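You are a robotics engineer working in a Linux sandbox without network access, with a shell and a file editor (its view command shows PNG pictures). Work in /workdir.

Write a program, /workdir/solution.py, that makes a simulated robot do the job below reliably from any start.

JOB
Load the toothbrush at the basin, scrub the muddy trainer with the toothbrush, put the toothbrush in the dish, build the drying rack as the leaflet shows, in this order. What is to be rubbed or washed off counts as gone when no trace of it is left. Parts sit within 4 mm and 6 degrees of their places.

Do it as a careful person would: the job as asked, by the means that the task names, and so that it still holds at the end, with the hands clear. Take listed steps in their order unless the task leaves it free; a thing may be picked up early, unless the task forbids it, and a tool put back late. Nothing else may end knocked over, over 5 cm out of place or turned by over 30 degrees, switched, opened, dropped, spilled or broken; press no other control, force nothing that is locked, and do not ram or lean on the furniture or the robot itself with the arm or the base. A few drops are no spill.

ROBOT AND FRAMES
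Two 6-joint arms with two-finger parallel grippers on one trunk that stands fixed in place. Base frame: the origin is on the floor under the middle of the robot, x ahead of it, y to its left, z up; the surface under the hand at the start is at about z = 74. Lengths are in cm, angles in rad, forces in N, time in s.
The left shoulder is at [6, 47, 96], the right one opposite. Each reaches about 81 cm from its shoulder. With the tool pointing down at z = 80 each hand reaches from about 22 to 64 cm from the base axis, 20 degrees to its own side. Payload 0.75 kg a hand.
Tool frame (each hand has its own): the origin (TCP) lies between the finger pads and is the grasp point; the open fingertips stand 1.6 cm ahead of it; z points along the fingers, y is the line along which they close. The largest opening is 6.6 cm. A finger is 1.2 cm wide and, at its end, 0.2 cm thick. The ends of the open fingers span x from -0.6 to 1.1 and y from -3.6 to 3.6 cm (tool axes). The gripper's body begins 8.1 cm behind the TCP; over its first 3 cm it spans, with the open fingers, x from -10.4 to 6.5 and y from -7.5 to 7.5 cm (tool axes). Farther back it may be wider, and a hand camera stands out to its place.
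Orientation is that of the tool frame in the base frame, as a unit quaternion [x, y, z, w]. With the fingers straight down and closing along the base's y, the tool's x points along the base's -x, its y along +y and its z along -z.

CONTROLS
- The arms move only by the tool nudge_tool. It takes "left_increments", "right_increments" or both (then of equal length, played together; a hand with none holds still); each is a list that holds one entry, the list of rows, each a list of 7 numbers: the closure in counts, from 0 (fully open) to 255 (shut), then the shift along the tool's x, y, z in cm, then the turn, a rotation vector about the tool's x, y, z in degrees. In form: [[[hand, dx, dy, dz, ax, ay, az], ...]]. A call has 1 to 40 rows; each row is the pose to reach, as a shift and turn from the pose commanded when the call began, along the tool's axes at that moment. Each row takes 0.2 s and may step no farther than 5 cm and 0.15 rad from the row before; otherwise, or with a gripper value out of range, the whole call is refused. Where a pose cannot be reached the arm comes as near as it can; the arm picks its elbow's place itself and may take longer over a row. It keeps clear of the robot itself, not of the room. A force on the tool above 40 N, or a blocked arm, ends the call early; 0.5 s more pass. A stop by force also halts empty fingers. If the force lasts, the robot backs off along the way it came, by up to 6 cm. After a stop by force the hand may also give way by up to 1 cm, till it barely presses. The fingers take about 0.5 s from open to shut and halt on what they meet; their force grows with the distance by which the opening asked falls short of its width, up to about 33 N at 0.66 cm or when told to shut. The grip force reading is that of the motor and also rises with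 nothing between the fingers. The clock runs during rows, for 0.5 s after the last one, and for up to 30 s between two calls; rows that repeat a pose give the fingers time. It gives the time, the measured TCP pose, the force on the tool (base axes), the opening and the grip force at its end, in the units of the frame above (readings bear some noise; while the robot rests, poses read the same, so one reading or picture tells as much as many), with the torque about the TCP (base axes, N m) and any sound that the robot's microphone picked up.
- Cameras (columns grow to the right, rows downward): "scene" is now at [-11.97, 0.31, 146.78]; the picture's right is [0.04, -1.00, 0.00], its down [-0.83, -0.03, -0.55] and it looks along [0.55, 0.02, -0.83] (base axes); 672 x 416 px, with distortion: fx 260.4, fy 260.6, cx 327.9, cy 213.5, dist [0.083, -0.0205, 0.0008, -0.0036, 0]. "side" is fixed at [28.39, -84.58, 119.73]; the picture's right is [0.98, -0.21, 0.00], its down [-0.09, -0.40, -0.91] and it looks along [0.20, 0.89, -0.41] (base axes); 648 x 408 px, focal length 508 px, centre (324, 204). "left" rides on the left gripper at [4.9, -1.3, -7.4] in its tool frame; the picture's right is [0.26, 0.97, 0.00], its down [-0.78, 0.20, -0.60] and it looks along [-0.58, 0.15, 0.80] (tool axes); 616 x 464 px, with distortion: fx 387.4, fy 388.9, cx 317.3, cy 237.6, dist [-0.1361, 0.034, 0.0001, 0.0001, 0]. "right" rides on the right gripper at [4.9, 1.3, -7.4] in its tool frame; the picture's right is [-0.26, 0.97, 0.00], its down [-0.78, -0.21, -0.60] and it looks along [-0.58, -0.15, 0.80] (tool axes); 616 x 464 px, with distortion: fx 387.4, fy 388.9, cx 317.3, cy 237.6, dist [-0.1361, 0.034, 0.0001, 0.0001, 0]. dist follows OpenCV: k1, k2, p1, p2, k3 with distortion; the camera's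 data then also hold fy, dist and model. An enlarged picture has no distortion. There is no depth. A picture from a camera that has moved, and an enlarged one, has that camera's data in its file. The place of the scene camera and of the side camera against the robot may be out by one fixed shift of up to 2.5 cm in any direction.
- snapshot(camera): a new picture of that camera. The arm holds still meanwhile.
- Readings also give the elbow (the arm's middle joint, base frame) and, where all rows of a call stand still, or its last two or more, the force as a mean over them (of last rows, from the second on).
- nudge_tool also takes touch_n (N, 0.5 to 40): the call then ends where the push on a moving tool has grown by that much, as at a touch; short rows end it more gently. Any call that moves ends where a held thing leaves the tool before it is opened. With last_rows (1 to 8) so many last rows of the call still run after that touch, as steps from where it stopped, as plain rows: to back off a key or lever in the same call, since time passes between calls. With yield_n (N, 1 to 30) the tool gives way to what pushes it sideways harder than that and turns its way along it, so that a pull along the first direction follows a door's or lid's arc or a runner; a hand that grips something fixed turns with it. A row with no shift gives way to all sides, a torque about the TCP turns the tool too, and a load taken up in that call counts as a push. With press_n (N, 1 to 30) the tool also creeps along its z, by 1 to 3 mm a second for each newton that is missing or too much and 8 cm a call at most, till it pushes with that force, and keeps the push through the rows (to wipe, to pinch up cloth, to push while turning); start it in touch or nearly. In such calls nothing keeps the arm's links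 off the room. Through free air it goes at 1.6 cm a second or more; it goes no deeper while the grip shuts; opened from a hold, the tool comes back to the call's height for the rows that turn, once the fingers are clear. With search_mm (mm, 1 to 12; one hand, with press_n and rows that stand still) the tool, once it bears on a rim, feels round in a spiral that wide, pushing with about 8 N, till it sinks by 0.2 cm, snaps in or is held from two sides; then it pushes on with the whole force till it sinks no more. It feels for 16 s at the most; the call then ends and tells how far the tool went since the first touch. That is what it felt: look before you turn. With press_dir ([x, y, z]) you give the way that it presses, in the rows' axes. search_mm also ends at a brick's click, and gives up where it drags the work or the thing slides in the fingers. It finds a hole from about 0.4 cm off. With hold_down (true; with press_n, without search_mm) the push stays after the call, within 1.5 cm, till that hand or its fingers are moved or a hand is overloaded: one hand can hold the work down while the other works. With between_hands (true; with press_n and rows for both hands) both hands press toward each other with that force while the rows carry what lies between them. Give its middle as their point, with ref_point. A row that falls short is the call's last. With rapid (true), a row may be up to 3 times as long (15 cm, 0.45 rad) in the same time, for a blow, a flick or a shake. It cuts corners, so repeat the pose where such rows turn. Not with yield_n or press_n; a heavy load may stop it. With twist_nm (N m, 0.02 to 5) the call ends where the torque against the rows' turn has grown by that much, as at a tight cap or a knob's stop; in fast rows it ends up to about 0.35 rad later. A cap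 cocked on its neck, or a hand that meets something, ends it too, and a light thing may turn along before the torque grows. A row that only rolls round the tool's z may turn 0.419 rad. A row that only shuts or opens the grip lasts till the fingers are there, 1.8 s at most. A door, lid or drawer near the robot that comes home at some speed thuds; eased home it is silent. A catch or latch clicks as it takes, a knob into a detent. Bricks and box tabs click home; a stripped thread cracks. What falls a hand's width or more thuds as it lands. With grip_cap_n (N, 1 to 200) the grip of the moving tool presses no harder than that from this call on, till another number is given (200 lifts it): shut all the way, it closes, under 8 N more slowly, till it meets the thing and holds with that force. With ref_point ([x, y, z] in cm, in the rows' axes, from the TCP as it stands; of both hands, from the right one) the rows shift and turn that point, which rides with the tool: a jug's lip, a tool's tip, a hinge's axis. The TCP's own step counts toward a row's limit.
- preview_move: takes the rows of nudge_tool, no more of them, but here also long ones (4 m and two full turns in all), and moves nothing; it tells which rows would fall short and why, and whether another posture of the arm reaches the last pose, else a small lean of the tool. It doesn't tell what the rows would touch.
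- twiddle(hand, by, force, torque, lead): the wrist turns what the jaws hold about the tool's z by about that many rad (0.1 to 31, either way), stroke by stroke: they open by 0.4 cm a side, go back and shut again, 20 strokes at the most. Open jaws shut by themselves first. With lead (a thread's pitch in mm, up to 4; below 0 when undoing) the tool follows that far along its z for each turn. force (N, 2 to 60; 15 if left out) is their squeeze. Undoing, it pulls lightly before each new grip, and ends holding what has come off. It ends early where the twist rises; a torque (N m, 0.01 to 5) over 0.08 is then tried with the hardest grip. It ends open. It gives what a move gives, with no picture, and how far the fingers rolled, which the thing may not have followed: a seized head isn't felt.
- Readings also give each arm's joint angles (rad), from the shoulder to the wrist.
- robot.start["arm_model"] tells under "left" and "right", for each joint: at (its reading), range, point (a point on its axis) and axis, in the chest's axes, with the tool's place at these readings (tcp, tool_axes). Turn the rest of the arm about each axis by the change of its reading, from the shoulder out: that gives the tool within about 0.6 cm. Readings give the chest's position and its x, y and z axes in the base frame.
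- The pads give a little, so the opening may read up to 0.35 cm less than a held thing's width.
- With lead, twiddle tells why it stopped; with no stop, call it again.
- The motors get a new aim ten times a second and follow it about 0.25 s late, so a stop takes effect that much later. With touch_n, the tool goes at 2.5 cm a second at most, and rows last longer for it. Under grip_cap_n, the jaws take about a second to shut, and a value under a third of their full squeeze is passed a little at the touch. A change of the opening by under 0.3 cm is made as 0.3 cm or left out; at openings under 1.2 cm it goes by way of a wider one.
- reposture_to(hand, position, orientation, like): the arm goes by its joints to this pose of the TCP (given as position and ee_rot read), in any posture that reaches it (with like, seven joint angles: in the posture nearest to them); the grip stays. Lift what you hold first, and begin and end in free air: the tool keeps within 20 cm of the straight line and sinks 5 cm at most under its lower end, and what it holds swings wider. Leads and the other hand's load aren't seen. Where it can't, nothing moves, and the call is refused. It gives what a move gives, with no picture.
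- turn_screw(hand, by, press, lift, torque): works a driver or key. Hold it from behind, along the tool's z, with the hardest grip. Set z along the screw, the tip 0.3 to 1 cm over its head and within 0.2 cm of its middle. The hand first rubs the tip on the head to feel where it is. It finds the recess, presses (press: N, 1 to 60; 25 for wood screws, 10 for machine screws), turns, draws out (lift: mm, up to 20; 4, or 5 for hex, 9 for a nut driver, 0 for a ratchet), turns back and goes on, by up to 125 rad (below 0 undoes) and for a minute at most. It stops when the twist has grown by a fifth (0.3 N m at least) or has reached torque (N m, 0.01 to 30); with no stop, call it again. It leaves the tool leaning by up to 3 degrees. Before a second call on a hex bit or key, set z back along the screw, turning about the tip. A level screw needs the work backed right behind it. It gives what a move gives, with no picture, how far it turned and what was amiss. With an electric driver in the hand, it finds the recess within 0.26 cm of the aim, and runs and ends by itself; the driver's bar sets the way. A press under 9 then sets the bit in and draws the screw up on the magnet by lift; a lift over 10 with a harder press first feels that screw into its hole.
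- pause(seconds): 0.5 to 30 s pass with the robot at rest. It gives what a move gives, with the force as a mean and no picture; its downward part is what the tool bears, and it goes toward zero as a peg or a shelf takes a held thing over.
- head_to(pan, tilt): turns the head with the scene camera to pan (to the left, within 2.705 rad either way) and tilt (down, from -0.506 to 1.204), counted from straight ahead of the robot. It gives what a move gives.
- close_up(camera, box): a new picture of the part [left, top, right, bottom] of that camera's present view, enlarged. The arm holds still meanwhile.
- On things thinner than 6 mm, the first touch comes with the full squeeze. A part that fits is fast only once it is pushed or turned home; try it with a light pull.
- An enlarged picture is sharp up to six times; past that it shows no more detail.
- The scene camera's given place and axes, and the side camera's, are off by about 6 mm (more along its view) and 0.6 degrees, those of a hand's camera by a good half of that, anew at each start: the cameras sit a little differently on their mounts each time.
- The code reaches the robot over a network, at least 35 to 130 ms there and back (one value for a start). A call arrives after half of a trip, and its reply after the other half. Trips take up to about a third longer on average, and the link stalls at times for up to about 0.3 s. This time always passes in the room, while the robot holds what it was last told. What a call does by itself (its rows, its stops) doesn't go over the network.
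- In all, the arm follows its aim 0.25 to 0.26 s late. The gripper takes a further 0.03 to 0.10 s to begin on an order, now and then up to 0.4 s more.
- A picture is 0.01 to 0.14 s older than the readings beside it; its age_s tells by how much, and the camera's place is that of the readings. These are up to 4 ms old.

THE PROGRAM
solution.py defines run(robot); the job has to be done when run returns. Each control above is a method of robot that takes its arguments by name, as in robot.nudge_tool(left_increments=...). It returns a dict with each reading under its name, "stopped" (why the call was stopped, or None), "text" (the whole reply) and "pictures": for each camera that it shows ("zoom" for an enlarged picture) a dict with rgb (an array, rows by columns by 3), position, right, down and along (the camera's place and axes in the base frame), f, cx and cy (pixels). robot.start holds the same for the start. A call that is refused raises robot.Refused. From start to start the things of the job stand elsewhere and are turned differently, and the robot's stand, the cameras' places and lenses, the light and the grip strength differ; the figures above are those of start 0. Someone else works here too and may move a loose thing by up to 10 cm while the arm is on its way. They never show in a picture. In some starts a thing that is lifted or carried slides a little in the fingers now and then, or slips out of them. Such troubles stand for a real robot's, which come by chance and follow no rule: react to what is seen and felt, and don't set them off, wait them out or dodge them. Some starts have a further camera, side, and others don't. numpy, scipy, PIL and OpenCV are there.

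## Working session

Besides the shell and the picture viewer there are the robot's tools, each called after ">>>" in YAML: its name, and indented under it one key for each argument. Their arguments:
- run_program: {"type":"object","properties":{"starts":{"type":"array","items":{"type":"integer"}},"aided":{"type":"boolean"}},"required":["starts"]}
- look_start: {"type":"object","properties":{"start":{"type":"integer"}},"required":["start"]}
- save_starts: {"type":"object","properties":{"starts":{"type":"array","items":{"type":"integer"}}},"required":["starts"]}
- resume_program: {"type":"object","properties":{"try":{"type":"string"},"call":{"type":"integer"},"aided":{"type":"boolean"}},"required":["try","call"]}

Start 0 reads:
time: 0.0
left_position: [41.89, 40.78, 106.4]
left_ee_rot: [0.0, 1.0, 0.001, -0.006]
left_force: [0.2, -0.1, -0.3]
left_ft_torque: [0.01, -0.02, 0.0]
left_gripper_width: 6.61
left_grip_force: 0.0
left_joint angles: [0.171, 0.024, 0.0, 1.529, 0.0, 1.6, 0.171]
left_elbow: [12.57, 45.89, 125.9]
right_position: [35.37, -0.04, 96.96]
right_ee_rot: [-0.001, 1.0, -0.006, -0.004]
right_force: [-0.1, -0.2, 0.5]
right_ft_torque: [-0.05, 0.0, 0.04]
right_gripper_width: 6.61
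right_grip_force: 0.1
right_joint angles: [1.012, 0.829, 0.0, 0.574, 0.002, 1.756, 1.009]
right_elbow: [19.91, -24.9, 111.91]
chest position: [-0.02, -0.0, 96.0]
chest axes: [[1.0, -0.0002, 0.0], [0.0002, 1.0, 0.0], [0.0, 0.0, 1.0]]
head pan, tilt: [0.035, 0.988]
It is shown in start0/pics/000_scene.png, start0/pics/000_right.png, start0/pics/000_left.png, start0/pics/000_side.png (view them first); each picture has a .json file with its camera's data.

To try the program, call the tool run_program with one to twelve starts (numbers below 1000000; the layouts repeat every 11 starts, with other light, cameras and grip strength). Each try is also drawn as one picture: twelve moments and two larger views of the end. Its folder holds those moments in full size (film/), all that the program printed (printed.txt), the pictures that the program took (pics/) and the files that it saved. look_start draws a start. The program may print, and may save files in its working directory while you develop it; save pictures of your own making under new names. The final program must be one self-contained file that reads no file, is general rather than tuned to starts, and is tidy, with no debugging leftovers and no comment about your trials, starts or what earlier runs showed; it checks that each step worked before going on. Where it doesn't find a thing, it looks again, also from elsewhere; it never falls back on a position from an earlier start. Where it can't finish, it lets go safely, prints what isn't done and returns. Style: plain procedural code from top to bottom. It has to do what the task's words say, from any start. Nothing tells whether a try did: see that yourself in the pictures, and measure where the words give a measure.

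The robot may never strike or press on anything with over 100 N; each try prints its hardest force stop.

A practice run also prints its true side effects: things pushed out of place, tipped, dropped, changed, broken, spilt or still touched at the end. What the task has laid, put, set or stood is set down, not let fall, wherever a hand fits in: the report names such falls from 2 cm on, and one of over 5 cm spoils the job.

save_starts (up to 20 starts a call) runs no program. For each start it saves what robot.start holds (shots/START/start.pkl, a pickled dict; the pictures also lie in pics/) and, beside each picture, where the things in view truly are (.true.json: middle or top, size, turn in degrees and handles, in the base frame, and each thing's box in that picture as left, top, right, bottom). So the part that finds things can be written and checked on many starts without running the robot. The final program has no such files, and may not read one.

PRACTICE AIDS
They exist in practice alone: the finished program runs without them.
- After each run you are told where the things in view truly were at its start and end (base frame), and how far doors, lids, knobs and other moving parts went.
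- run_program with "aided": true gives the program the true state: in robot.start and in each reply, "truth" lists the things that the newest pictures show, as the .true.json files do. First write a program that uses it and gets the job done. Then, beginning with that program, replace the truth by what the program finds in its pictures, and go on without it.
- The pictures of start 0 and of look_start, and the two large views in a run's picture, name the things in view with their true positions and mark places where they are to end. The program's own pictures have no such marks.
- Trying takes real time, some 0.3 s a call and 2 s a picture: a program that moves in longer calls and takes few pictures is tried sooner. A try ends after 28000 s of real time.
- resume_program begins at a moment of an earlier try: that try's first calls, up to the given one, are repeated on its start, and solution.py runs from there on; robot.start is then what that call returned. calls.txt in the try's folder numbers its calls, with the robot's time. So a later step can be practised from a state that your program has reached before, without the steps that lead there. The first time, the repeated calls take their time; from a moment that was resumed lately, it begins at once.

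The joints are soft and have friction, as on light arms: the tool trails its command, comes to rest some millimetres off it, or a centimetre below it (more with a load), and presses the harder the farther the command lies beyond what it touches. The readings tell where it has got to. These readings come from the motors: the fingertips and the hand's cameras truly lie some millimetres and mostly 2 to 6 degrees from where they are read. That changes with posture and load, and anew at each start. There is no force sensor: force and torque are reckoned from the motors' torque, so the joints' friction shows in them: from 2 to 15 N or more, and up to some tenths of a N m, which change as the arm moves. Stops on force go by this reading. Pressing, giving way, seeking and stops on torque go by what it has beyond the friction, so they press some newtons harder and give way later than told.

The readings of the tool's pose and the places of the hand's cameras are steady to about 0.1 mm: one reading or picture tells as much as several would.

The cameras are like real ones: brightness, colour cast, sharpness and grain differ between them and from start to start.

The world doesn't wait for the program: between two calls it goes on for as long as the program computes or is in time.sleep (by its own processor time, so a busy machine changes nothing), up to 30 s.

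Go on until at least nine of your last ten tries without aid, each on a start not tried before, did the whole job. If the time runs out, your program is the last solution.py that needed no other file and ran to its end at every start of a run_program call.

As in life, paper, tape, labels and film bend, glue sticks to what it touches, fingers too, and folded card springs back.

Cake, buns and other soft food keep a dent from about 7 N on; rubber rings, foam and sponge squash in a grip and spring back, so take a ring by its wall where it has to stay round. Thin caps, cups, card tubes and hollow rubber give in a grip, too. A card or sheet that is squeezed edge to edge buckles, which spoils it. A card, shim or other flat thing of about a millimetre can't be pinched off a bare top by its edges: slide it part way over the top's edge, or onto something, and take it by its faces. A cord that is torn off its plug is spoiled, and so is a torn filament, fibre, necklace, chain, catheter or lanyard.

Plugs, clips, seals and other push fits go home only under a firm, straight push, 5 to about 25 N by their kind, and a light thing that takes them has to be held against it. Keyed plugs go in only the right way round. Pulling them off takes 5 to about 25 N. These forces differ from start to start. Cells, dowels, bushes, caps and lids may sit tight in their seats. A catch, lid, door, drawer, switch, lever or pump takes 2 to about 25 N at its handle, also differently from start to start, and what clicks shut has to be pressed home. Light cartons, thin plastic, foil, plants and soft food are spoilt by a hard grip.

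```bash
cd /workdir; ls -laR . | head -50; nproc; free -g; python3 -V; cat start0/pics/*.json
```

```text
.:
total 16
drwxr-xr-x  4 agent agent 4096 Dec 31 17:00 .
drwxr-xr-x 22 root  root  4096 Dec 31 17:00 ..
drwxr-xr-x  2 agent agent 4096 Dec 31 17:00 pics
drwxr-xr-x  3 agent agent 4096 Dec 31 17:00 start0

./pics:
total 8
drwxr-xr-x 2 agent agent 4096 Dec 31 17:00 .
drwxr-xr-x 4 agent agent 4096 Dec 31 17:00 ..

./start0:
total 12
drwxr-xr-x 3 agent agent 4096 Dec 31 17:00 .
drwxr-xr-x 4 agent agent 4096 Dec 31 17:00 ..
drwxr-xr-x 2 agent agent 4096 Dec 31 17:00 pics

./start0/pics:
total 1536
drwxr-xr-x 2 agent agent   4096 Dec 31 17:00 .
drwxr-xr-x 3 agent agent   4096 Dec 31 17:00 ..
-rw-r--r-- 1 agent agent    272 Jan  1  1970 000_left.json
-rw-r--r-- 1 agent agent 395767 Jan  1  1970 000_left.png
-rw-r--r-- 1 agent agent    272 Jan  1  1970 000_right.json
-rw-r--r-- 1 agent agent 396103 Jan  1  1970 000_right.png
-rw-r--r-- 1 agent agent    272 Jan  1  1970 000_scene.json
-rw-r--r-- 1 agent agent 331948 Jan  1  1970 000_scene.png
-rw-r--r-- 1 agent agent    196 Jan  1  1970 000_side.json
-rw-r--r-- 1 agent agent 417185 Jan  1  1970 000_side.png
2
               total        used        free      shared  buff/cache   available
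Mem:               3           0           3           0           0           3
Swap:              0           0           0
Python 3.13.15
{"position": [37.08, 39.42, 113.88], "right": [-0.257, 0.9664, 0.0058], "down": [0.7831, 0.2047, 0.5873], "along": [0.5663, 0.1555, -0.8094], "f": 387.4, "cx": 317.3, "cy": 237.6, "fy": 388.9, "dist": [-0.1361, 0.034, 0.0001, 0.0001, 0], "model": "radial", "age_s": 0.045}{"position": [30.57, 1.3, 104.4], "right": [0.2523, 0.9675, -0.0142], "down": [0.7824, -0.1954, 0.5913], "along": [0.5694, -0.1604, -0.8063], "f": 387.4, "cx": 317.3, "cy": 237.6, "fy": 388.9, "dist": [-0.1361, 0.034, 0.0001, 0.0001, 0], "model": "radial", "age_s": 0.036}{"position": [-11.97, 0.31, 146.78], "right": [0.035, -0.9994, 0.0], "down": [-0.8345, -0.0292, -0.5502], "along": [0.5499, 0.0193, -0.835], "f": 260.4, "cx": 327.9, "cy": 213.5, "fy": 260.6, "dist": [0.083, -0.0205, 0.0008, -0.0036, 0], "model": "radial", "age_s": 0.039}{"position": [28.39, -84.58, 119.73], "right": [0.9767, -0.2145, 0.0], "down": [-0.0872, -0.3968, -0.9137], "along": [0.196, 0.8925, -0.4063], "f": 508.2, "cx": 324.0, "cy": 204.0, "age_s": 0.067}
```

View /workdir/start0/pics/000_scene.png

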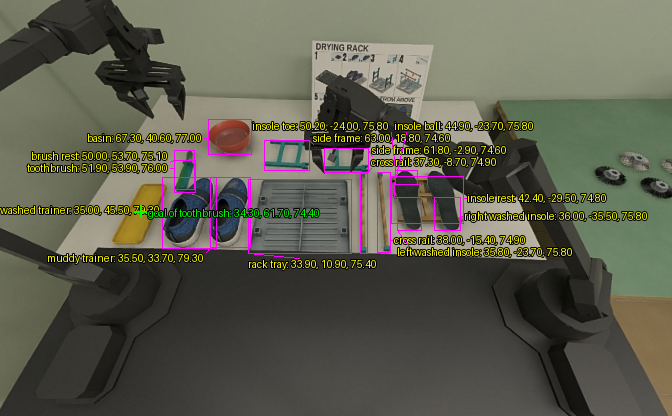

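View /workdir/start0/pics/000_right.png

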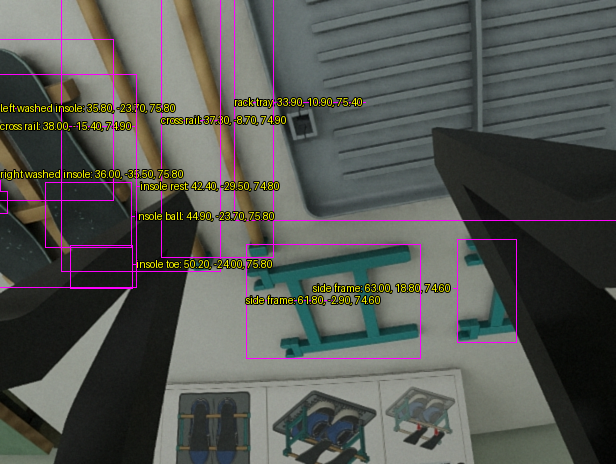

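View /workdir/start0/pics/000_left.png

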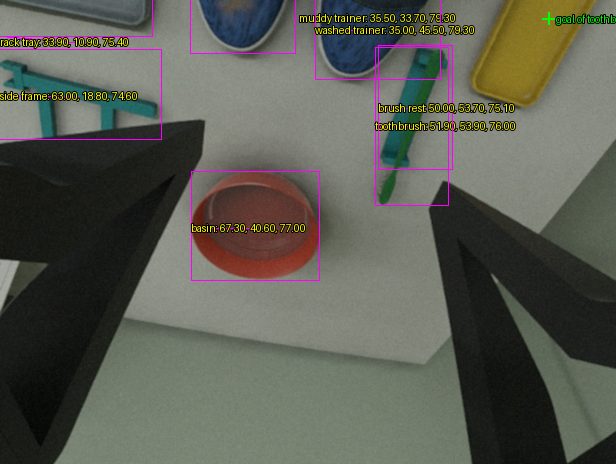

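View /workdir/start0/pics/000_side.png

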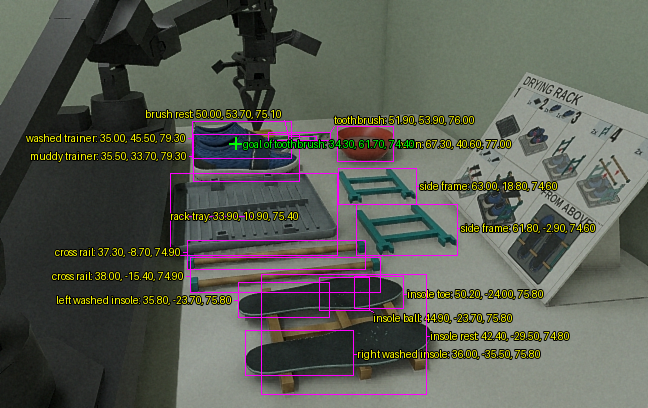

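>>> save_starts:
  starts: [0,1,2,3,4,5,6,7,8,9,10]

```text
shots/0: start.pkl, pics/000_scene.true.json, pics/000_right.true.json, pics/000_left.true.json, pics/000_side.true.json
shots/1: start.pkl, pics/000_scene.true.json, pics/000_right.true.json, pics/000_left.true.json, pics/000_side.true.json
shots/2: start.pkl, pics/000_scene.true.json, pics/000_right.true.json, pics/000_left.true.json, pics/000_side.true.json
shots/3: start.pkl, pics/000_scene.true.json, pics/000_right.true.json, pics/000_left.true.json, pics/000_side.true.json
shots/4: start.pkl, pics/000_scene.true.json, pics/000_right.true.json, pics/000_left.true.json, pics/000_side.true.json
shots/5: start.pkl, pics/000_scene.true.json, pics/000_right.true.json, pics/000_left.true.json, pics/000_side.true.json
shots/6: start.pkl, pics/000_scene.true.json, pics/000_right.true.json, pics/000_left.true.json, pics/000_side.true.json
shots/7: start.pkl, pics/000_scene.true.json, pics/000_right.true.json, pics/000_left.true.json, pics/000_side.true.json
shots/8: start.pkl, pics/000_scene.true.json, pics/000_right.true.json, pics/000_left.true.json, pics/000_side.true.json
shots/9: start.pkl, pics/000_scene.true.json, pics/000_right.true.json, pics/000_left.true.json, pics/000_side.true.json
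shots/10: start.pkl, pics/000_scene.true.json, pics/000_right.true.json, pics/000_left.true.json, pics/000_side.true.json
```

```bash
cd /workdir; ls -R shots | head -40; cat shots/0/pics/000_scene.true.json; python3 -c "
import pickle
s=pickle.load(open('shots/0/start.pkl','rb'))
for k,v in s.items():
    if k=='pictures':
        for c,p in v.items(): print(c,{a:(b if a!='rgb' else b.shape) for a,b in p.items()})
    else: print(k,repr(v))
"; pip list 2>/dev/null
```

```text
shots:
0
1
10
2
3
4
5
6
7
8
9

shots/0:
pics
start.pkl

shots/0/pics:
000_left.json
000_left.png
000_left.true.json
000_right.json
000_right.png
000_right.true.json
000_scene.json
000_scene.png
000_scene.true.json
000_side.json
000_side.png
000_side.true.json

shots/1:
pics
start.pkl

shots/1/pics:
000_left.json
000_left.png
000_left.true.json
000_right.json
{"time_s": 0.0, "things": [{"name": "toothbrush", "centre": [51.9, 53.9, 76.0], "size": [18.3, 1.3, 1.5], "yaw": 5.0, "tilt": 180, "foot_top_z": [75.3, 76.8], "box": [174, 150, 194, 189]}, {"name": "basin", "centre": [67.3, 40.6, 77.0], "size": [15.0, 15.0, 6.1], "yaw": -162.0, "tilt": 0, "foot_top_z": [74.0, 80.1], "box": [208, 119, 251, 154]}, {"name": "muddy trainer", "centre": [35.5, 33.7, 79.3], "size": [25.8, 9.5, 10.6], "yaw": 3.0, "tilt": 0, "foot_top_z": [74.0, 84.6], "box": [210, 177, 250, 247]}, {"name": "dish", "top": [34.3, 61.7, 74.4], "size": [7.4, 21.8], "yaw": -88.0}, {"name": "rack tray", "centre": [33.9, 10.9, 75.4], "size": [30.0, 30.0, 2.8], "yaw": -89.0, "tilt": 0, "foot_top_z": [74.0, 76.8], "box": [248, 179, 351, 253]}, {"name": "side frame", "centre": [63.0, 18.8, 74.6], "size": [1.2, 14.6, 16.5], "yaw": 88.0, "tilt": 90, "foot_top_z": [74.0, 75.2], "box": [264, 140, 309, 170]}, {"name": "cross rail", "centre": [37.3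, -8.7, 74.9], "size": [30.4, 1.8, 1.8], "yaw": -2.0, "tilt": 0, "foot_top_z": [74.0, 75.8], "box": [360, 173, 367, 253]}, {"name": "side frame", "centre": [61.8, -2.9, 74.6], "size": [1.2, 14.6, 16.5], "yaw": 92.0, "tilt": 90, "foot_top_z": [74.0, 75.2], "box": [324, 148, 368, 172]}, {"name": "cross rail", "centre": [38.0, -15.4, 74.9], "size": [30.4, 1.8, 1.8], "yaw": 0.0, "tilt": 0, "foot_top_z": [74.0, 75.8], "box": [377, 172, 390, 252]}, {"name": "washed trainer", "centre": [35.0, 45.5, 79.3], "size": [25.8, 9.5, 10.6], "yaw": 0.0, "tilt": 0, "foot_top_z": [74.0, 84.6], "box": [162, 177, 216, 248]}, {"name": "left washed insole", "centre": [35.8, -23.7, 75.8], "size": [12.5, 6.6, 0.4], "yaw": 1.0, "tilt": 0, "foot_top_z": [75.6, 76.0], "box": [397, 197, 421, 230]}, {"name": "right washed insole", "centre": [36.0, -35.5, 75.8], "size": [12.5, 6.6, 0.4], "yaw": 1.0, "tilt": 0, "foot_top_z": [75.6, 76.0], "box": [434, 197, 460, 230]}, {"name": "insole ball", "centre": [44.9, -23.7, 75.8], "moves": "turns", "axis": [0.02, -1.0, 0.0], "pivot": [42.1, -23.8, 75.8], "now": -0.0, "shut_open": [-50.0, 65.0], "box": [394, 184, 419, 197]}, {"name": "insole toe", "centre": [50.2, -24.0, 75.8], "moves": "turns", "axis": [0.02, -1.0, 0.0], "pivot": [47.6, -23.7, 75.8], "now": 0.0, "shut_open": [-50.0, 65.0], "box": [395, 170, 417, 184]}, {"name": "brush rest", "centre": [50.0, 53.7, 75.1], "size": [3.0, 13.0, 2.2], "yaw": -85.0, "tilt": 0, "foot_top_z": [74.0, 76.2], "box": [174, 160, 195, 192]}, {"name": "insole rest", "centre": [42.4, -29.5, 74.8], "size": [20.0, 17.9, 1.6], "yaw": -89.0, "tilt": 0, "foot_top_z": [74.0, 75.6], "box": [391, 176, 463, 223]}]}stopped None
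text 'time: 0.0\nleft_position: [41.89, 40.78, 106.4]\nleft_ee_rot: [0.0, 1.0, 0.001, -0.006]\nleft_force: [0.2, -0.1, -0.3]\nleft_ft_torque: [0.01, -0.02, 0.0]\nleft_gripper_width: 6.61\nleft_grip_force: 0.0\nleft_joint angles: [0.171, 0.024, 0.0, 1.529, 0.0, 1.6, 0.171]\nleft_elbow: [12.57, 45.89, 125.9]\nright_position: [35.37, -0.04, 96.96]\nright_ee_rot: [-0.001, 1.0, -0.006, -0.004]\nright_force: [-0.1, -0.2, 0.5]\nright_ft_torque: [-0.05, 0.0, 0.04]\nright_gripper_width: 6.61\nright_grip_force: 0.1\nright_joint angles: [1.012, 0.829, 0.0, 0.574, 0.002, 1.756, 1.009]\nright_elbow: [19.91, -24.9, 111.91]\nchest position: [-0.02, -0.0, 96.0]\nchest axes: [[1.0, -0.0002, 0.0], [0.0002, 1.0, 0.0], [0.0, 0.0, 1.0]]\nhead pan, tilt: [0.035, 0.988]'
time 0.0
left_position [41.89, 40.78, 106.4]
left_ee_rot [0.0, 1.0, 0.001, -0.006]
left_force [0.2, -0.1, -0.3]
left_ft_torque [0.01, -0.02, 0.0]
left_gripper_width 6.61
left_grip_force 0.0
left_joint angles [0.171, 0.024, 0.0, 1.529, 0.0, 1.6, 0.171]
left_elbow [12.57, 45.89, 125.9]
right_position [35.37, -0.04, 96.96]
right_ee_rot [-0.001, 1.0, -0.006, -0.004]
right_force [-0.1, -0.2, 0.5]
right_ft_torque [-0.05, 0.0, 0.04]
right_gripper_width 6.61
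right_grip_force 0.1
right_joint angles [1.012, 0.829, 0.0, 0.574, 0.002, 1.756, 1.009]
right_elbow [19.91, -24.9, 111.91]
chest position [-0.02, -0.0, 96.0]
chest axes [[1.0, -0.0002, 0.0], [0.0002, 1.0, 0.0], [0.0, 0.0, 1.0]]
head pan, tilt [0.035, 0.988]
scene {'position': array([-11.97,   0.31, 146.78]), 'right': array([ 0.035 , -0.9994,  0.    ]), 'down': array([-0.8345, -0.0292, -0.5502]), 'along': array([ 0.5499,  0.0193, -0.835 ]), 'f': 260.4, 'cx': 327.9, 'cy': 213.5, 'fy': 260.6, 'dist': array([ 0.083 , -0.0205,  0.0008, -0.0036,  0.    ]), 'model': 'radial', 'age_s': 0.039, 'rgb': (416, 672, 3)}
right {'position': array([ 30.57,   1.3 , 104.4 ]), 'right': array([ 0.2523,  0.9675, -0.0142]), 'down': array([ 0.7824, -0.1954,  0.5913]), 'along': array([ 0.5694, -0.1604, -0.8063]), 'f': 387.4, 'cx': 317.3, 'cy': 237.6, 'fy': 388.9, 'dist': array([-1.361e-01,  3.400e-02,  1.000e-04,  1.000e-04,  0.000e+00]), 'model': 'radial', 'age_s': 0.036, 'rgb': (464, 616, 3)}
left {'position': array([ 37.08,  39.42, 113.88]), 'right': array([-0.257 ,  0.9664,  0.0058]), 'down': array([0.7831, 0.2047, 0.5873]), 'along': array([ 0.5663,  0.1555, -0.8094]), 'f': 387.4, 'cx': 317.3, 'cy': 237.6, 'fy': 388.9, 'dist': array([-1.361e-01,  3.400e-02,  1.000e-04,  1.000e-04,  0.000e+00]), 'model': 'radial', 'age_s': 0.045, 'rgb': (464, 616, 3)}
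side {'position': array([ 28.39, -84.58, 119.73]), 'right': array([ 0.9767, -0.2145,  0.    ]), 'down': array([-0.0872, -0.3968, -0.9137]), 'along': array([ 0.196 ,  0.8925, -0.4063]), 'f': 508.2, 'cx': 324.0, 'cy': 204.0, 'age_s': 0.067, 'rgb': (408, 648, 3)}
arm_model {'left': {'at': [0.17157, 0.02374, 0.0, 1.52961, 0.00017, 1.60064, 0.17052], 'range': [[-3.05433, 3.05433], [-1.81514, 1.22173], [0.0, 0.0], [0.03491, 3.10669], [-3.05433, 3.05433], [-1.8326, 2.19911], [-3.05433, 3.05433]], 'point': [[6.0, 47.0, -4.81], [6.0, 47.0, 0.0], [6.0, 47.0, 0.0], [12.57, 45.86, 29.85], [32.27, 42.45, 30.2], [42.12, 40.74, 30.38], [41.99, 40.76, 19.9]], 'axis': [[0.0, 0.0, -1.0], [0.1707, 0.9853, 0.0], [0.0, 0.0, 0.0], [0.1707, 0.9853, 0.0], [-0.9852, 0.1707, -0.0175], [0.1707, 0.9853, -0.0001], [0.0122, -0.002, 0.9999]], 'slides': [False, False, False, False, False, False, False], 'tcp': [41.88, 40.78, 10.4], 'tool_axes': [[-0.9999, 0.0003, 0.0114], [0.0003, 1.0, 0.002], [-0.0114, 0.002, -0.9999]]}, 'right': {'at': [1.01177, 0.82833, 0.0, 0.57369, 0.00105, 1.75493, 1.00915], 'range': [[-3.05433, 3.05433], [-1.81514, 1.22173], [0.0, 0.0], [0.03491, 3.10669], [-3.05433, 3.05433], [-1.8326, 2.19911], [-3.05433, 3.05433]], 'point': [[6.0, -47.0, -4.8], [6.0, -47.0, 0.0], [6.0, -47.0, 0.0], [19.86, -24.85, 15.9], [30.32, -8.14, 19.26], [35.55, 0.22, 20.94], [35.45, 0.09, 10.46]], 'axis': [[0.0, 0.0, 1.0], [-0.8477, 0.5304, 0.0], [0.0, 0.0, 0.0], [-0.8477, 0.5304, 0.0], [0.5229, 0.8357, 0.168], [-0.8478, 0.5303, 0.0011], [-0.0091, -0.0125, -0.9999]], 'slides': [False, False, False, False, False, False, False], 'tcp': [35.37, -0.03, 0.96], 'tool_axes': [[-1.0, -0.0019, 0.0083], [-0.002, 0.9999, -0.0124], [-0.0083, -0.0124, -0.9999]]}}
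```

```bash
cd /workdir; python3 -c "
import json
for s in range(11):
    print('---',s)
    seen={}
    for c in ['scene','left','right','side']:
        try: d=json.load(open(f'shots/{s}/pics/000_{c}.true.json'))
        except Exception as e: print('no',c); continue
        for t in d['things']:
            k=(t['name'],tuple(t.get('centre',t.get('top'))))
            if k not in seen:
                seen[k]=1
                print({a:b for a,b in t.items() if a not in('box','shut_open','moves','foot_top_z')})
"
python3 -c "
from PIL import Image
ims=[Image.open(f'/workdir/shots/{s}/pics/000_scene.png') for s in range(11)]
print([i.size for i in ims])
W=Image.new('RGB',(672*3,416*4))
for k,i in enumerate(ims): W.paste(i,((k%3)*672,(k//3)*416))
W.save('/workdir/all_scene.png')
"
```

```text
--- 0
{'name': 'toothbrush', 'centre': [51.9, 53.9, 76.0], 'size': [18.3, 1.3, 1.5], 'yaw': 5.0, 'tilt': 180}
{'name': 'basin', 'centre': [67.3, 40.6, 77.0], 'size': [15.0, 15.0, 6.1], 'yaw': -162.0, 'tilt': 0}
{'name': 'muddy trainer', 'centre': [35.5, 33.7, 79.3], 'size': [25.8, 9.5, 10.6], 'yaw': 3.0, 'tilt': 0}
{'name': 'dish', 'top': [34.3, 61.7, 74.4], 'size': [7.4, 21.8], 'yaw': -88.0}
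{'name': 'rack tray', 'centre': [33.9, 10.9, 75.4], 'size': [30.0, 30.0, 2.8], 'yaw': -89.0, 'tilt': 0}
{'name': 'side frame', 'centre': [63.0, 18.8, 74.6], 'size': [1.2, 14.6, 16.5], 'yaw': 88.0, 'tilt': 90}
{'name': 'cross rail', 'centre': [37.3, -8.7, 74.9], 'size': [30.4, 1.8, 1.8], 'yaw': -2.0, 'tilt': 0}
{'name': 'side frame', 'centre': [61.8, -2.9, 74.6], 'size': [1.2, 14.6, 16.5], 'yaw': 92.0, 'tilt': 90}
{'name': 'cross rail', 'centre': [38.0, -15.4, 74.9], 'size': [30.4, 1.8, 1.8], 'yaw': 0.0, 'tilt': 0}
{'name': 'washed trainer', 'centre': [35.0, 45.5, 79.3], 'size': [25.8, 9.5, 10.6], 'yaw': 0.0, 'tilt': 0}
{'name': 'left washed insole', 'centre': [35.8, -23.7, 75.8], 'size': [12.5, 6.6, 0.4], 'yaw': 1.0, 'tilt': 0}
{'name': 'right washed insole', 'centre': [36.0, -35.5, 75.8], 'size': [12.5, 6.6, 0.4], 'yaw': 1.0, 'tilt': 0}
{'name': 'insole ball', 'centre': [44.9, -23.7, 75.8], 'axis': [0.02, -1.0, 0.0], 'pivot': [42.1, -23.8, 75.8], 'now': -0.0}
{'name': 'insole toe', 'centre': [50.2, -24.0, 75.8], 'axis': [0.02, -1.0, 0.0], 'pivot': [47.6, -23.7, 75.8], 'now': 0.0}
{'name': 'brush rest', 'centre': [50.0, 53.7, 75.1], 'size': [3.0, 13.0, 2.2], 'yaw': -85.0, 'tilt': 0}
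{'name': 'insole rest', 'centre': [42.4, -29.5, 74.8], 'size': [20.0, 17.9, 1.6], 'yaw': -89.0, 'tilt': 0}
--- 1
{'name': 'toothbrush', 'centre': [58.1, 48.2, 76.0], 'size': [18.3, 1.3, 1.5], 'yaw': -14.0, 'tilt': 180}
{'name': 'basin', 'centre': [71.8, 30.3, 77.0], 'size': [15.0, 15.0, 6.1], 'yaw': -158.0, 'tilt': 0}
{'name': 'muddy trainer', 'centre': [45.7, 23.5, 79.3], 'size': [25.8, 9.5, 10.6], 'yaw': 5.0, 'tilt': 0}
{'name': 'dish', 'top': [34.8, 50.7, 74.4], 'size': [7.4, 21.8], 'yaw': -90.0}
{'name': 'rack tray', 'centre': [40.0, -0.5, 75.4], 'size': [30.0, 30.0, 2.8], 'yaw': -89.0, 'tilt': 0}
{'name': 'side frame', 'centre': [64.9, 6.9, 74.6], 'size': [1.2, 14.6, 16.5], 'yaw': 89.0, 'tilt': 90}
{'name': 'cross rail', 'centre': [38.8, -19.5, 74.9], 'size': [30.4, 1.8, 1.8], 'yaw': -1.0, 'tilt': 0}
{'name': 'side frame', 'centre': [66.2, -18.7, 74.6], 'size': [1.2, 14.6, 16.5], 'yaw': 87.0, 'tilt': 90}
{'name': 'cross rail', 'centre': [41.2, -25.3, 74.9], 'size': [30.4, 1.8, 1.8], 'yaw': 1.0, 'tilt': 0}
{'name': 'washed trainer', 'centre': [40.0, 35.5, 79.3], 'size': [25.8, 9.5, 10.6], 'yaw': 0.0, 'tilt': 0}
{'name': 'left washed insole', 'centre': [44.9, -35.8, 75.8], 'size': [12.5, 6.6, 0.4], 'yaw': 3.0, 'tilt': 0}
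{'name': 'right washed insole', 'centre': [45.5, -47.6, 75.8], 'size': [12.5, 6.6, 0.4], 'yaw': 3.0, 'tilt': 0}
{'name': 'dish', 'centre': [34.8, 50.7, 74.8], 'size': [8.0, 22.5, 1.6], 'yaw': -90.0, 'tilt': 0}
{'name': 'insole ball', 'centre': [53.9, -35.5, 75.8], 'axis': [0.06, -1.0, 0.0], 'pivot': [51.1, -35.7, 75.8], 'now': -0.0}
{'name': 'brush rest', 'centre': [56.2, 48.6, 75.1], 'size': [3.0, 13.0, 2.2], 'yaw': -104.0, 'tilt': 0}
{'name': 'insole toe', 'centre': [59.2, -35.5, 75.8], 'axis': [0.06, -1.0, 0.0], 'pivot': [56.6, -35.3, 75.8], 'now': 0.0}
--- 2
{'name': 'toothbrush', 'centre': [66.1, 49.8, 76.0], 'size': [18.3, 1.3, 1.5], 'yaw': 18.0, 'tilt': 180}
{'name': 'basin', 'centre': [65.3, 29.2, 77.0], 'size': [15.0, 15.0, 6.1], 'yaw': 82.0, 'tilt': 0}
{'name': 'muddy trainer', 'centre': [38.1, 26.1, 79.3], 'size': [25.8, 9.5, 10.6], 'yaw': -1.0, 'tilt': 0}
{'name': 'dish', 'top': [36.4, 51.3, 74.4], 'size': [7.4, 21.8], 'yaw': -89.0}
{'name': 'rack tray', 'centre': [42.3, 4.1, 75.4], 'size': [30.0, 30.0, 2.8], 'yaw': -90.0, 'tilt': 0}
{'name': 'side frame', 'centre': [67.7, 9.7, 74.6], 'size': [1.2, 14.6, 16.5], 'yaw': 97.0, 'tilt': 90}
{'name': 'cross rail', 'centre': [40.7, -14.8, 74.9], 'size': [30.4, 1.8, 1.8], 'yaw': -3.0, 'tilt': 0}
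{'name': 'side frame', 'centre': [66.3, -11.9, 74.6], 'size': [1.2, 14.6, 16.5], 'yaw': 89.0, 'tilt': 90}
{'name': 'cross rail', 'centre': [40.3, -20.7, 74.9], 'size': [30.4, 1.8, 1.8], 'yaw': 1.0, 'tilt': 0}
{'name': 'washed trainer', 'centre': [38.0, 39.0, 79.3], 'size': [25.8, 9.5, 10.6], 'yaw': 4.0, 'tilt': 0}
{'name': 'left washed insole', 'centre': [37.9, -34.0, 75.8], 'size': [12.5, 6.6, 0.4], 'yaw': 22.0, 'tilt': 0}
{'name': 'right washed insole', 'centre': [42.5, -44.9, 75.8], 'size': [12.5, 6.6, 0.4], 'yaw': 22.0, 'tilt': 0}
{'name': 'dish', 'centre': [36.4, 51.3, 74.8], 'size': [8.0, 22.5, 1.6], 'yaw': -89.0, 'tilt': 0}
{'name': 'insole ball', 'centre': [46.4, -30.7, 75.8], 'axis': [0.38, -0.92, 0.0], 'pivot': [43.8, -31.8, 75.8], 'now': -0.0}
{'name': 'insole toe', 'centre': [51.4, -29.0, 75.8], 'axis': [0.38, -0.92, 0.0], 'pivot': [48.9, -29.7, 75.8], 'now': 0.0}
--- 3
{'name': 'toothbrush', 'centre': [59.8, 50.1, 76.0], 'size': [18.3, 1.3, 1.5], 'yaw': 4.0, 'tilt': 180}
{'name': 'basin', 'centre': [75.0, 34.0, 77.0], 'size': [15.0, 15.0, 6.1], 'yaw': -52.0, 'tilt': 0}
{'name': 'muddy trainer', 'centre': [47.5, 27.0, 79.3], 'size': [25.8, 9.5, 10.6], 'yaw': 6.0, 'tilt': 0}
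{'name': 'dish', 'top': [35.9, 53.8, 74.4], 'size': [7.4, 21.8], 'yaw': -79.0}
{'name': 'rack tray', 'centre': [43.0, 4.3, 75.4], 'size': [30.0, 30.0, 2.8], 'yaw': -90.0, 'tilt': 0}
{'name': 'side frame', 'centre': [67.1, 10.4, 74.6], 'size': [1.2, 14.6, 16.5], 'yaw': 88.0, 'tilt': 90}
{'name': 'cross rail', 'centre': [38.2, -14.2, 74.9], 'size': [30.4, 1.8, 1.8], 'yaw': 3.0, 'tilt': 0}
{'name': 'side frame', 'centre': [67.0, -9.3, 74.6], 'size': [1.2, 14.6, 16.5], 'yaw': 90.0, 'tilt': 90}
{'name': 'cross rail', 'centre': [42.1, -20.6, 74.9], 'size': [30.4, 1.8, 1.8], 'yaw': 2.0, 'tilt': 0}
{'name': 'washed trainer', 'centre': [40.4, 40.5, 79.3], 'size': [25.8, 9.5, 10.6], 'yaw': -1.0, 'tilt': 0}
{'name': 'left washed insole', 'centre': [33.1, -32.1, 75.8], 'size': [12.5, 6.6, 0.4], 'yaw': 14.0, 'tilt': 0}
{'name': 'right washed insole', 'centre': [35.9, -43.6, 75.8], 'size': [12.5, 6.6, 0.4], 'yaw': 14.0, 'tilt': 0}
{'name': 'insole ball', 'centre': [41.9, -30.1, 75.8], 'axis': [0.24, -0.97, 0.0], 'pivot': [39.2, -30.8, 75.8], 'now': -0.0}
{'name': 'insole toe', 'centre': [47.1, -29.2, 75.8], 'axis': [0.24, -0.97, 0.0], 'pivot': [44.6, -29.5, 75.8], 'now': 0.0}
{'name': 'insole rest', 'centre': [40.8, -36.3, 74.8], 'size': [20.0, 17.9, 1.6], 'yaw': -76.0, 'tilt': 0}
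{'name': 'dish', 'centre': [35.9, 53.8, 74.8], 'size': [8.0, 22.5, 1.6], 'yaw': -79.0, 'tilt': 0}
--- 4
{'name': 'toothbrush', 'centre': [59.7, 52.5, 76.0], 'size': [18.3, 1.3, 1.5], 'yaw': -1.0, 'tilt': 180}
{'name': 'basin', 'centre': [70.9, 37.2, 77.0], 'size': [15.0, 15.0, 6.1], 'yaw': 155.0, 'tilt': 0}
{'name': 'muddy trainer', 'centre': [32.8, 31.4, 79.3], 'size': [25.8, 9.5, 10.6], 'yaw': 11.0, 'tilt': 0}
{'name': 'dish', 'top': [30.3, 61.6, 74.4], 'size': [7.4, 21.8], 'yaw': -97.0}
{'name': 'rack tray', 'centre': [35.5, 5.3, 75.4], 'size': [30.0, 30.0, 2.8], 'yaw': -89.0, 'tilt': 0}
{'name': 'side frame', 'centre': [62.0, 15.4, 74.6], 'size': [1.2, 14.6, 16.5], 'yaw': 102.0, 'tilt': 90}
{'name': 'cross rail', 'centre': [42.3, -45.4, 74.9], 'size': [30.4, 1.8, 1.8], 'yaw': 172.0, 'tilt': 0}
{'name': 'side frame', 'centre': [63.5, -7.1, 74.6], 'size': [1.2, 14.6, 16.5], 'yaw': 85.0, 'tilt': 90}
{'name': 'cross rail', 'centre': [36.3, -14.0, 74.9], 'size': [30.4, 1.8, 1.8], 'yaw': 0.0, 'tilt': 0}
{'name': 'washed trainer', 'centre': [33.9, 45.5, 79.3], 'size': [25.8, 9.5, 10.6], 'yaw': -1.0, 'tilt': 0}
{'name': 'left washed insole', 'centre': [31.4, -21.7, 75.8], 'size': [12.5, 6.6, 0.4], 'yaw': -1.0, 'tilt': 0}
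{'name': 'right washed insole', 'centre': [31.2, -33.5, 75.8], 'size': [12.5, 6.6, 0.4], 'yaw': -1.0, 'tilt': 0}
{'name': 'brush rest', 'centre': [57.8, 52.6, 75.1], 'size': [3.0, 13.0, 2.2], 'yaw': -91.0, 'tilt': 0}
{'name': 'dish', 'centre': [30.3, 61.6, 74.8], 'size': [8.0, 22.5, 1.6], 'yaw': -97.0, 'tilt': 0}
{'name': 'insole ball', 'centre': [40.4, -22.0, 75.8], 'axis': [-0.01, -1.0, 0.0], 'pivot': [37.6, -22.0, 75.8], 'now': -0.0}
{'name': 'insole toe', 'centre': [45.7, -22.4, 75.8], 'axis': [-0.01, -1.0, 0.0], 'pivot': [43.1, -22.1, 75.8], 'now': 0.0}
--- 5
{'name': 'toothbrush', 'centre': [52.9, 36.1, 76.0], 'size': [18.3, 1.3, 1.5], 'yaw': -17.0, 'tilt': 180}
{'name': 'basin', 'centre': [72.7, 20.8, 77.0], 'size': [15.0, 15.0, 6.1], 'yaw': -34.0, 'tilt': 0}
{'name': 'muddy trainer', 'centre': [32.4, 14.2, 79.3], 'size': [25.8, 9.5, 10.6], 'yaw': 0.0, 'tilt': 0}
{'name': 'dish', 'top': [31.5, 37.5, 74.4], 'size': [7.4, 21.8], 'yaw': -90.0}
{'name': 'rack tray', 'centre': [35.2, -10.9, 75.4], 'size': [30.0, 30.0, 2.8], 'yaw': -87.0, 'tilt': 0}
{'name': 'side frame', 'centre': [61.4, -0.7, 74.6], 'size': [1.2, 14.6, 16.5], 'yaw': 99.0, 'tilt': 90}
{'name': 'cross rail', 'centre': [35.4, -29.5, 74.9], 'size': [30.4, 1.8, 1.8], 'yaw': 0.0, 'tilt': 0}
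{'name': 'side frame', 'centre': [62.8, -21.1, 74.6], 'size': [1.2, 14.6, 16.5], 'yaw': 86.0, 'tilt': 90}
{'name': 'cross rail', 'centre': [40.2, -35.6, 74.9], 'size': [30.4, 1.8, 1.8], 'yaw': 5.0, 'tilt': 0}
{'name': 'washed trainer', 'centre': [36.4, 25.6, 79.3], 'size': [25.8, 9.5, 10.6], 'yaw': 1.0, 'tilt': 0}
{'name': 'left washed insole', 'centre': [42.0, -45.7, 75.8], 'size': [12.5, 6.6, 0.4], 'yaw': 8.0, 'tilt': 0}
{'name': 'right washed insole', 'centre': [43.6, -57.4, 75.8], 'size': [12.5, 6.6, 0.4], 'yaw': 8.0, 'tilt': 0}
{'name': 'dish', 'centre': [31.5, 37.5, 74.8], 'size': [8.0, 22.5, 1.6], 'yaw': -90.0, 'tilt': 0}
{'name': 'brush rest', 'centre': [51.0, 36.7, 75.1], 'size': [3.0, 13.0, 2.2], 'yaw': -107.0, 'tilt': 0}
--- 6
{'name': 'toothbrush', 'centre': [63.8, 50.6, 76.0], 'size': [18.3, 1.3, 1.5], 'yaw': -22.0, 'tilt': 180}
{'name': 'basin', 'centre': [77.2, 32.4, 77.0], 'size': [15.0, 15.0, 6.1], 'yaw': 102.0, 'tilt': 0}
{'name': 'muddy trainer', 'centre': [39.1, 29.2, 79.3], 'size': [25.8, 9.5, 10.6], 'yaw': 1.0, 'tilt': 0}
{'name': 'dish', 'top': [35.5, 55.1, 74.4], 'size': [7.4, 21.8], 'yaw': -97.0}
{'name': 'rack tray', 'centre': [39.4, 6.2, 75.4], 'size': [30.0, 30.0, 2.8], 'yaw': -88.0, 'tilt': 0}
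{'name': 'side frame', 'centre': [66.6, 12.4, 74.6], 'size': [1.2, 14.6, 16.5], 'yaw': 90.0, 'tilt': 90}
{'name': 'cross rail', 'centre': [38.1, -13.6, 74.9], 'size': [30.4, 1.8, 1.8], 'yaw': 0.0, 'tilt': 0}
{'name': 'side frame', 'centre': [66.4, -7.9, 74.6], 'size': [1.2, 14.6, 16.5], 'yaw': 99.0, 'tilt': 90}
{'name': 'cross rail', 'centre': [38.4, -19.8, 74.9], 'size': [30.4, 1.8, 1.8], 'yaw': -1.0, 'tilt': 0}
{'name': 'washed trainer', 'centre': [38.5, 40.8, 79.3], 'size': [25.8, 9.5, 10.6], 'yaw': 0.0, 'tilt': 0}
{'name': 'left washed insole', 'centre': [44.4, -28.7, 75.8], 'size': [12.5, 6.6, 0.4], 'yaw': -32.0, 'tilt': 0}
{'name': 'right washed insole', 'centre': [38.2, -38.7, 75.8], 'size': [12.5, 6.6, 0.4], 'yaw': -32.0, 'tilt': 0}
{'name': 'dish', 'centre': [35.5, 55.1, 74.8], 'size': [8.0, 22.5, 1.6], 'yaw': -97.0, 'tilt': 0}
{'name': 'insole ball', 'centre': [52.0, -33.6, 75.8], 'axis': [-0.53, -0.85, 0.0], 'pivot': [49.6, -32.2, 75.8], 'now': -0.0}
{'name': 'insole rest', 'centre': [46.8, -37.2, 74.8], 'size': [20.0, 17.9, 1.6], 'yaw': -122.0, 'tilt': 0}
{'name': 'brush rest', 'centre': [62.0, 51.4, 75.1], 'size': [3.0, 13.0, 2.2], 'yaw': -112.0, 'tilt': 0}
--- 7
{'name': 'toothbrush', 'centre': [55.1, 45.2, 76.0], 'size': [18.3, 1.3, 1.5], 'yaw': 5.0, 'tilt': 180}
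{'name': 'basin', 'centre': [72.6, 29.4, 77.0], 'size': [15.0, 15.0, 6.1], 'yaw': -94.0, 'tilt': 0}
{'name': 'muddy trainer', 'centre': [34.4, 22.2, 79.3], 'size': [25.8, 9.5, 10.6], 'yaw': -2.0, 'tilt': 0}
{'name': 'dish', 'top': [31.3, 47.2, 74.4], 'size': [7.4, 21.8], 'yaw': -93.0}
{'name': 'rack tray', 'centre': [34.7, 0.0, 75.4], 'size': [30.0, 30.0, 2.8], 'yaw': -91.0, 'tilt': 0}
{'name': 'side frame', 'centre': [60.6, 8.0, 74.6], 'size': [1.2, 14.6, 16.5], 'yaw': 101.0, 'tilt': 90}
{'name': 'cross rail', 'centre': [36.2, -18.5, 74.9], 'size': [30.4, 1.8, 1.8], 'yaw': 0.0, 'tilt': 0}
{'name': 'side frame', 'centre': [61.5, -16.5, 74.6], 'size': [1.2, 14.6, 16.5], 'yaw': 86.0, 'tilt': 90}
{'name': 'cross rail', 'centre': [35.4, -23.5, 74.9], 'size': [30.4, 1.8, 1.8], 'yaw': 0.0, 'tilt': 0}
{'name': 'washed trainer', 'centre': [40.3, 35.0, 79.3], 'size': [25.8, 9.5, 10.6], 'yaw': -5.0, 'tilt': 0}
{'name': 'left washed insole', 'centre': [29.8, -31.4, 75.8], 'size': [12.5, 6.6, 0.4], 'yaw': -11.0, 'tilt': 0}
{'name': 'right washed insole', 'centre': [27.6, -43.0, 75.8], 'size': [12.5, 6.6, 0.4], 'yaw': -11.0, 'tilt': 0}
{'name': 'brush rest', 'centre': [53.2, 45.0, 75.1], 'size': [3.0, 13.0, 2.2], 'yaw': -85.0, 'tilt': 0}
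{'name': 'insole ball', 'centre': [38.7, -33.3, 75.8], 'axis': [-0.19, -0.98, 0.0], 'pivot': [35.9, -32.8, 75.8], 'now': -0.0}
{'name': 'dish', 'centre': [31.3, 47.2, 74.8], 'size': [8.0, 22.5, 1.6], 'yaw': -93.0, 'tilt': 0}
{'name': 'insole toe', 'centre': [43.8, -34.6, 75.8], 'axis': [-0.19, -0.98, 0.0], 'pivot': [41.3, -33.9, 75.8], 'now': 0.0}
--- 8
{'name': 'toothbrush', 'centre': [62.8, 51.1, 76.0], 'size': [18.3, 1.3, 1.5], 'yaw': 27.0, 'tilt': 180}
{'name': 'basin', 'centre': [76.1, 32.0, 77.0], 'size': [15.0, 15.0, 6.1], 'yaw': -11.0, 'tilt': 0}
{'name': 'muddy trainer', 'centre': [42.5, 28.6, 79.3], 'size': [25.8, 9.5, 10.6], 'yaw': -3.0, 'tilt': 0}
{'name': 'dish', 'top': [35.5, 56.2, 74.4], 'size': [7.4, 21.8], 'yaw': -91.0}
{'name': 'rack tray', 'centre': [41.6, 4.0, 75.4], 'size': [30.0, 30.0, 2.8], 'yaw': -92.0, 'tilt': 0}
{'name': 'side frame', 'centre': [67.0, 10.8, 74.6], 'size': [1.2, 14.6, 16.5], 'yaw': 90.0, 'tilt': 90}
{'name': 'cross rail', 'centre': [41.0, -14.0, 74.9], 'size': [30.4, 1.8, 1.8], 'yaw': 0.0, 'tilt': 0}
{'name': 'side frame', 'centre': [66.3, -11.5, 74.6], 'size': [1.2, 14.6, 16.5], 'yaw': 89.0, 'tilt': 90}
{'name': 'cross rail', 'centre': [41.0, -19.0, 74.9], 'size': [30.4, 1.8, 1.8], 'yaw': 0.0, 'tilt': 0}
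{'name': 'washed trainer', 'centre': [40.0, 40.5, 79.3], 'size': [25.8, 9.5, 10.6], 'yaw': 0.0, 'tilt': 0}
{'name': 'left washed insole', 'centre': [28.4, -26.7, 75.8], 'size': [12.5, 6.6, 0.4], 'yaw': -7.0, 'tilt': 0}
{'name': 'right washed insole', 'centre': [27.0, -38.4, 75.8], 'size': [12.5, 6.6, 0.4], 'yaw': -7.0, 'tilt': 0}
{'name': 'insole ball', 'centre': [37.4, -28.0, 75.8], 'axis': [-0.12, -0.99, 0.0], 'pivot': [34.6, -27.7, 75.8], 'now': -0.0}
{'name': 'insole toe', 'centre': [42.6, -28.9, 75.8], 'axis': [-0.12, -0.99, 0.0], 'pivot': [40.1, -28.3, 75.8], 'now': 0.0}
{'name': 'insole rest', 'centre': [34.2, -33.3, 74.8], 'size': [20.0, 17.9, 1.6], 'yaw': -97.0, 'tilt': 0}
{'name': 'insole ball', 'centre': [36.0, -39.4, 75.8], 'axis': [-0.12, -0.99, 0.0], 'pivot': [33.2, -39.0, 75.8], 'now': -0.0}
--- 9
{'name': 'toothbrush', 'centre': [55.3, 46.2, 76.0], 'size': [18.3, 1.3, 1.5], 'yaw': -17.0, 'tilt': 180}
{'name': 'basin', 'centre': [62.8, 29.5, 77.0], 'size': [15.0, 15.0, 6.1], 'yaw': 56.0, 'tilt': 0}
{'name': 'muddy trainer', 'centre': [37.2, 22.4, 79.3], 'size': [25.8, 9.5, 10.6], 'yaw': -3.0, 'tilt': 0}
{'name': 'dish', 'top': [30.5, 51.0, 74.4], 'size': [7.4, 21.8], 'yaw': -111.0}
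{'name': 'rack tray', 'centre': [37.0, -0.4, 75.4], 'size': [30.0, 30.0, 2.8], 'yaw': -92.0, 'tilt': 0}
{'name': 'side frame', 'centre': [64.6, 6.1, 74.6], 'size': [1.2, 14.6, 16.5], 'yaw': 93.0, 'tilt': 90}
{'name': 'cross rail', 'centre': [35.4, -19.7, 74.9], 'size': [30.4, 1.8, 1.8], 'yaw': -1.0, 'tilt': 0}
{'name': 'side frame', 'centre': [62.2, -16.2, 74.6], 'size': [1.2, 14.6, 16.5], 'yaw': 89.0, 'tilt': 90}
{'name': 'cross rail', 'centre': [34.7, -24.6, 74.9], 'size': [30.4, 1.8, 1.8], 'yaw': 0.0, 'tilt': 0}
{'name': 'washed trainer', 'centre': [32.8, 34.3, 79.3], 'size': [25.8, 9.5, 10.6], 'yaw': 1.0, 'tilt': 0}
{'name': 'left washed insole', 'centre': [30.4, -35.0, 75.8], 'size': [12.5, 6.6, 0.4], 'yaw': -2.0, 'tilt': 0}
{'name': 'right washed insole', 'centre': [29.9, -46.8, 75.8], 'size': [12.5, 6.6, 0.4], 'yaw': -2.0, 'tilt': 0}
{'name': 'dish', 'centre': [30.5, 51.0, 74.8], 'size': [8.0, 22.5, 1.6], 'yaw': -111.0, 'tilt': 0}
{'name': 'brush rest', 'centre': [53.5, 46.8, 75.1], 'size': [3.0, 13.0, 2.2], 'yaw': -107.0, 'tilt': 0}
{'name': 'insole ball', 'centre': [39.5, -35.5, 75.8], 'axis': [-0.04, -1.0, 0.0], 'pivot': [36.6, -35.4, 75.8], 'now': -0.0}
{'name': 'insole toe', 'centre': [44.7, -36.0, 75.8], 'axis': [-0.04, -1.0, 0.0], 'pivot': [42.1, -35.7, 75.8], 'now': 0.0}
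--- 10
{'name': 'toothbrush', 'centre': [62.4, 43.5, 76.0], 'size': [18.3, 1.3, 1.5], 'yaw': -9.0, 'tilt': 180}
{'name': 'basin', 'centre': [65.1, 30.2, 77.0], 'size': [15.0, 15.0, 6.1], 'yaw': 80.0, 'tilt': 0}
{'name': 'muddy trainer', 'centre': [36.7, 23.4, 79.3], 'size': [25.8, 9.5, 10.6], 'yaw': -4.0, 'tilt': 0}
{'name': 'dish', 'top': [30.5, 50.5, 74.4], 'size': [7.4, 21.8], 'yaw': -76.0}
{'name': 'rack tray', 'centre': [36.2, -0.7, 75.4], 'size': [30.0, 30.0, 2.8], 'yaw': -87.0, 'tilt': 0}
{'name': 'side frame', 'centre': [65.3, 8.5, 74.6], 'size': [1.2, 14.6, 16.5], 'yaw': 90.0, 'tilt': 90}
{'name': 'cross rail', 'centre': [36.0, -19.0, 74.9], 'size': [30.4, 1.8, 1.8], 'yaw': 0.0, 'tilt': 0}
{'name': 'side frame', 'centre': [61.7, -14.4, 74.6], 'size': [1.2, 14.6, 16.5], 'yaw': 91.0, 'tilt': 90}
{'name': 'cross rail', 'centre': [37.8, -26.8, 74.9], 'size': [30.4, 1.8, 1.8], 'yaw': 0.0, 'tilt': 0}
{'name': 'washed trainer', 'centre': [36.8, 35.8, 79.3], 'size': [25.8, 9.5, 10.6], 'yaw': -1.0, 'tilt': 0}
{'name': 'left washed insole', 'centre': [44.5, -34.0, 75.8], 'size': [12.5, 6.6, 0.4], 'yaw': -6.0, 'tilt': 0}
{'name': 'right washed insole', 'centre': [43.3, -45.8, 75.8], 'size': [12.5, 6.6, 0.4], 'yaw': -6.0, 'tilt': 0}
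{'name': 'dish', 'centre': [30.5, 50.5, 74.8], 'size': [8.0, 22.5, 1.6], 'yaw': -76.0, 'tilt': 0}
{'name': 'brush rest', 'centre': [60.5, 43.8, 75.1], 'size': [3.0, 13.0, 2.2], 'yaw': -99.0, 'tilt': 0}
[(672, 416), (672, 416), (672, 416), (672, 416), (672, 416), (672, 416), (672, 416), (672, 416), (672, 416), (672, 416), (672, 416)]
```

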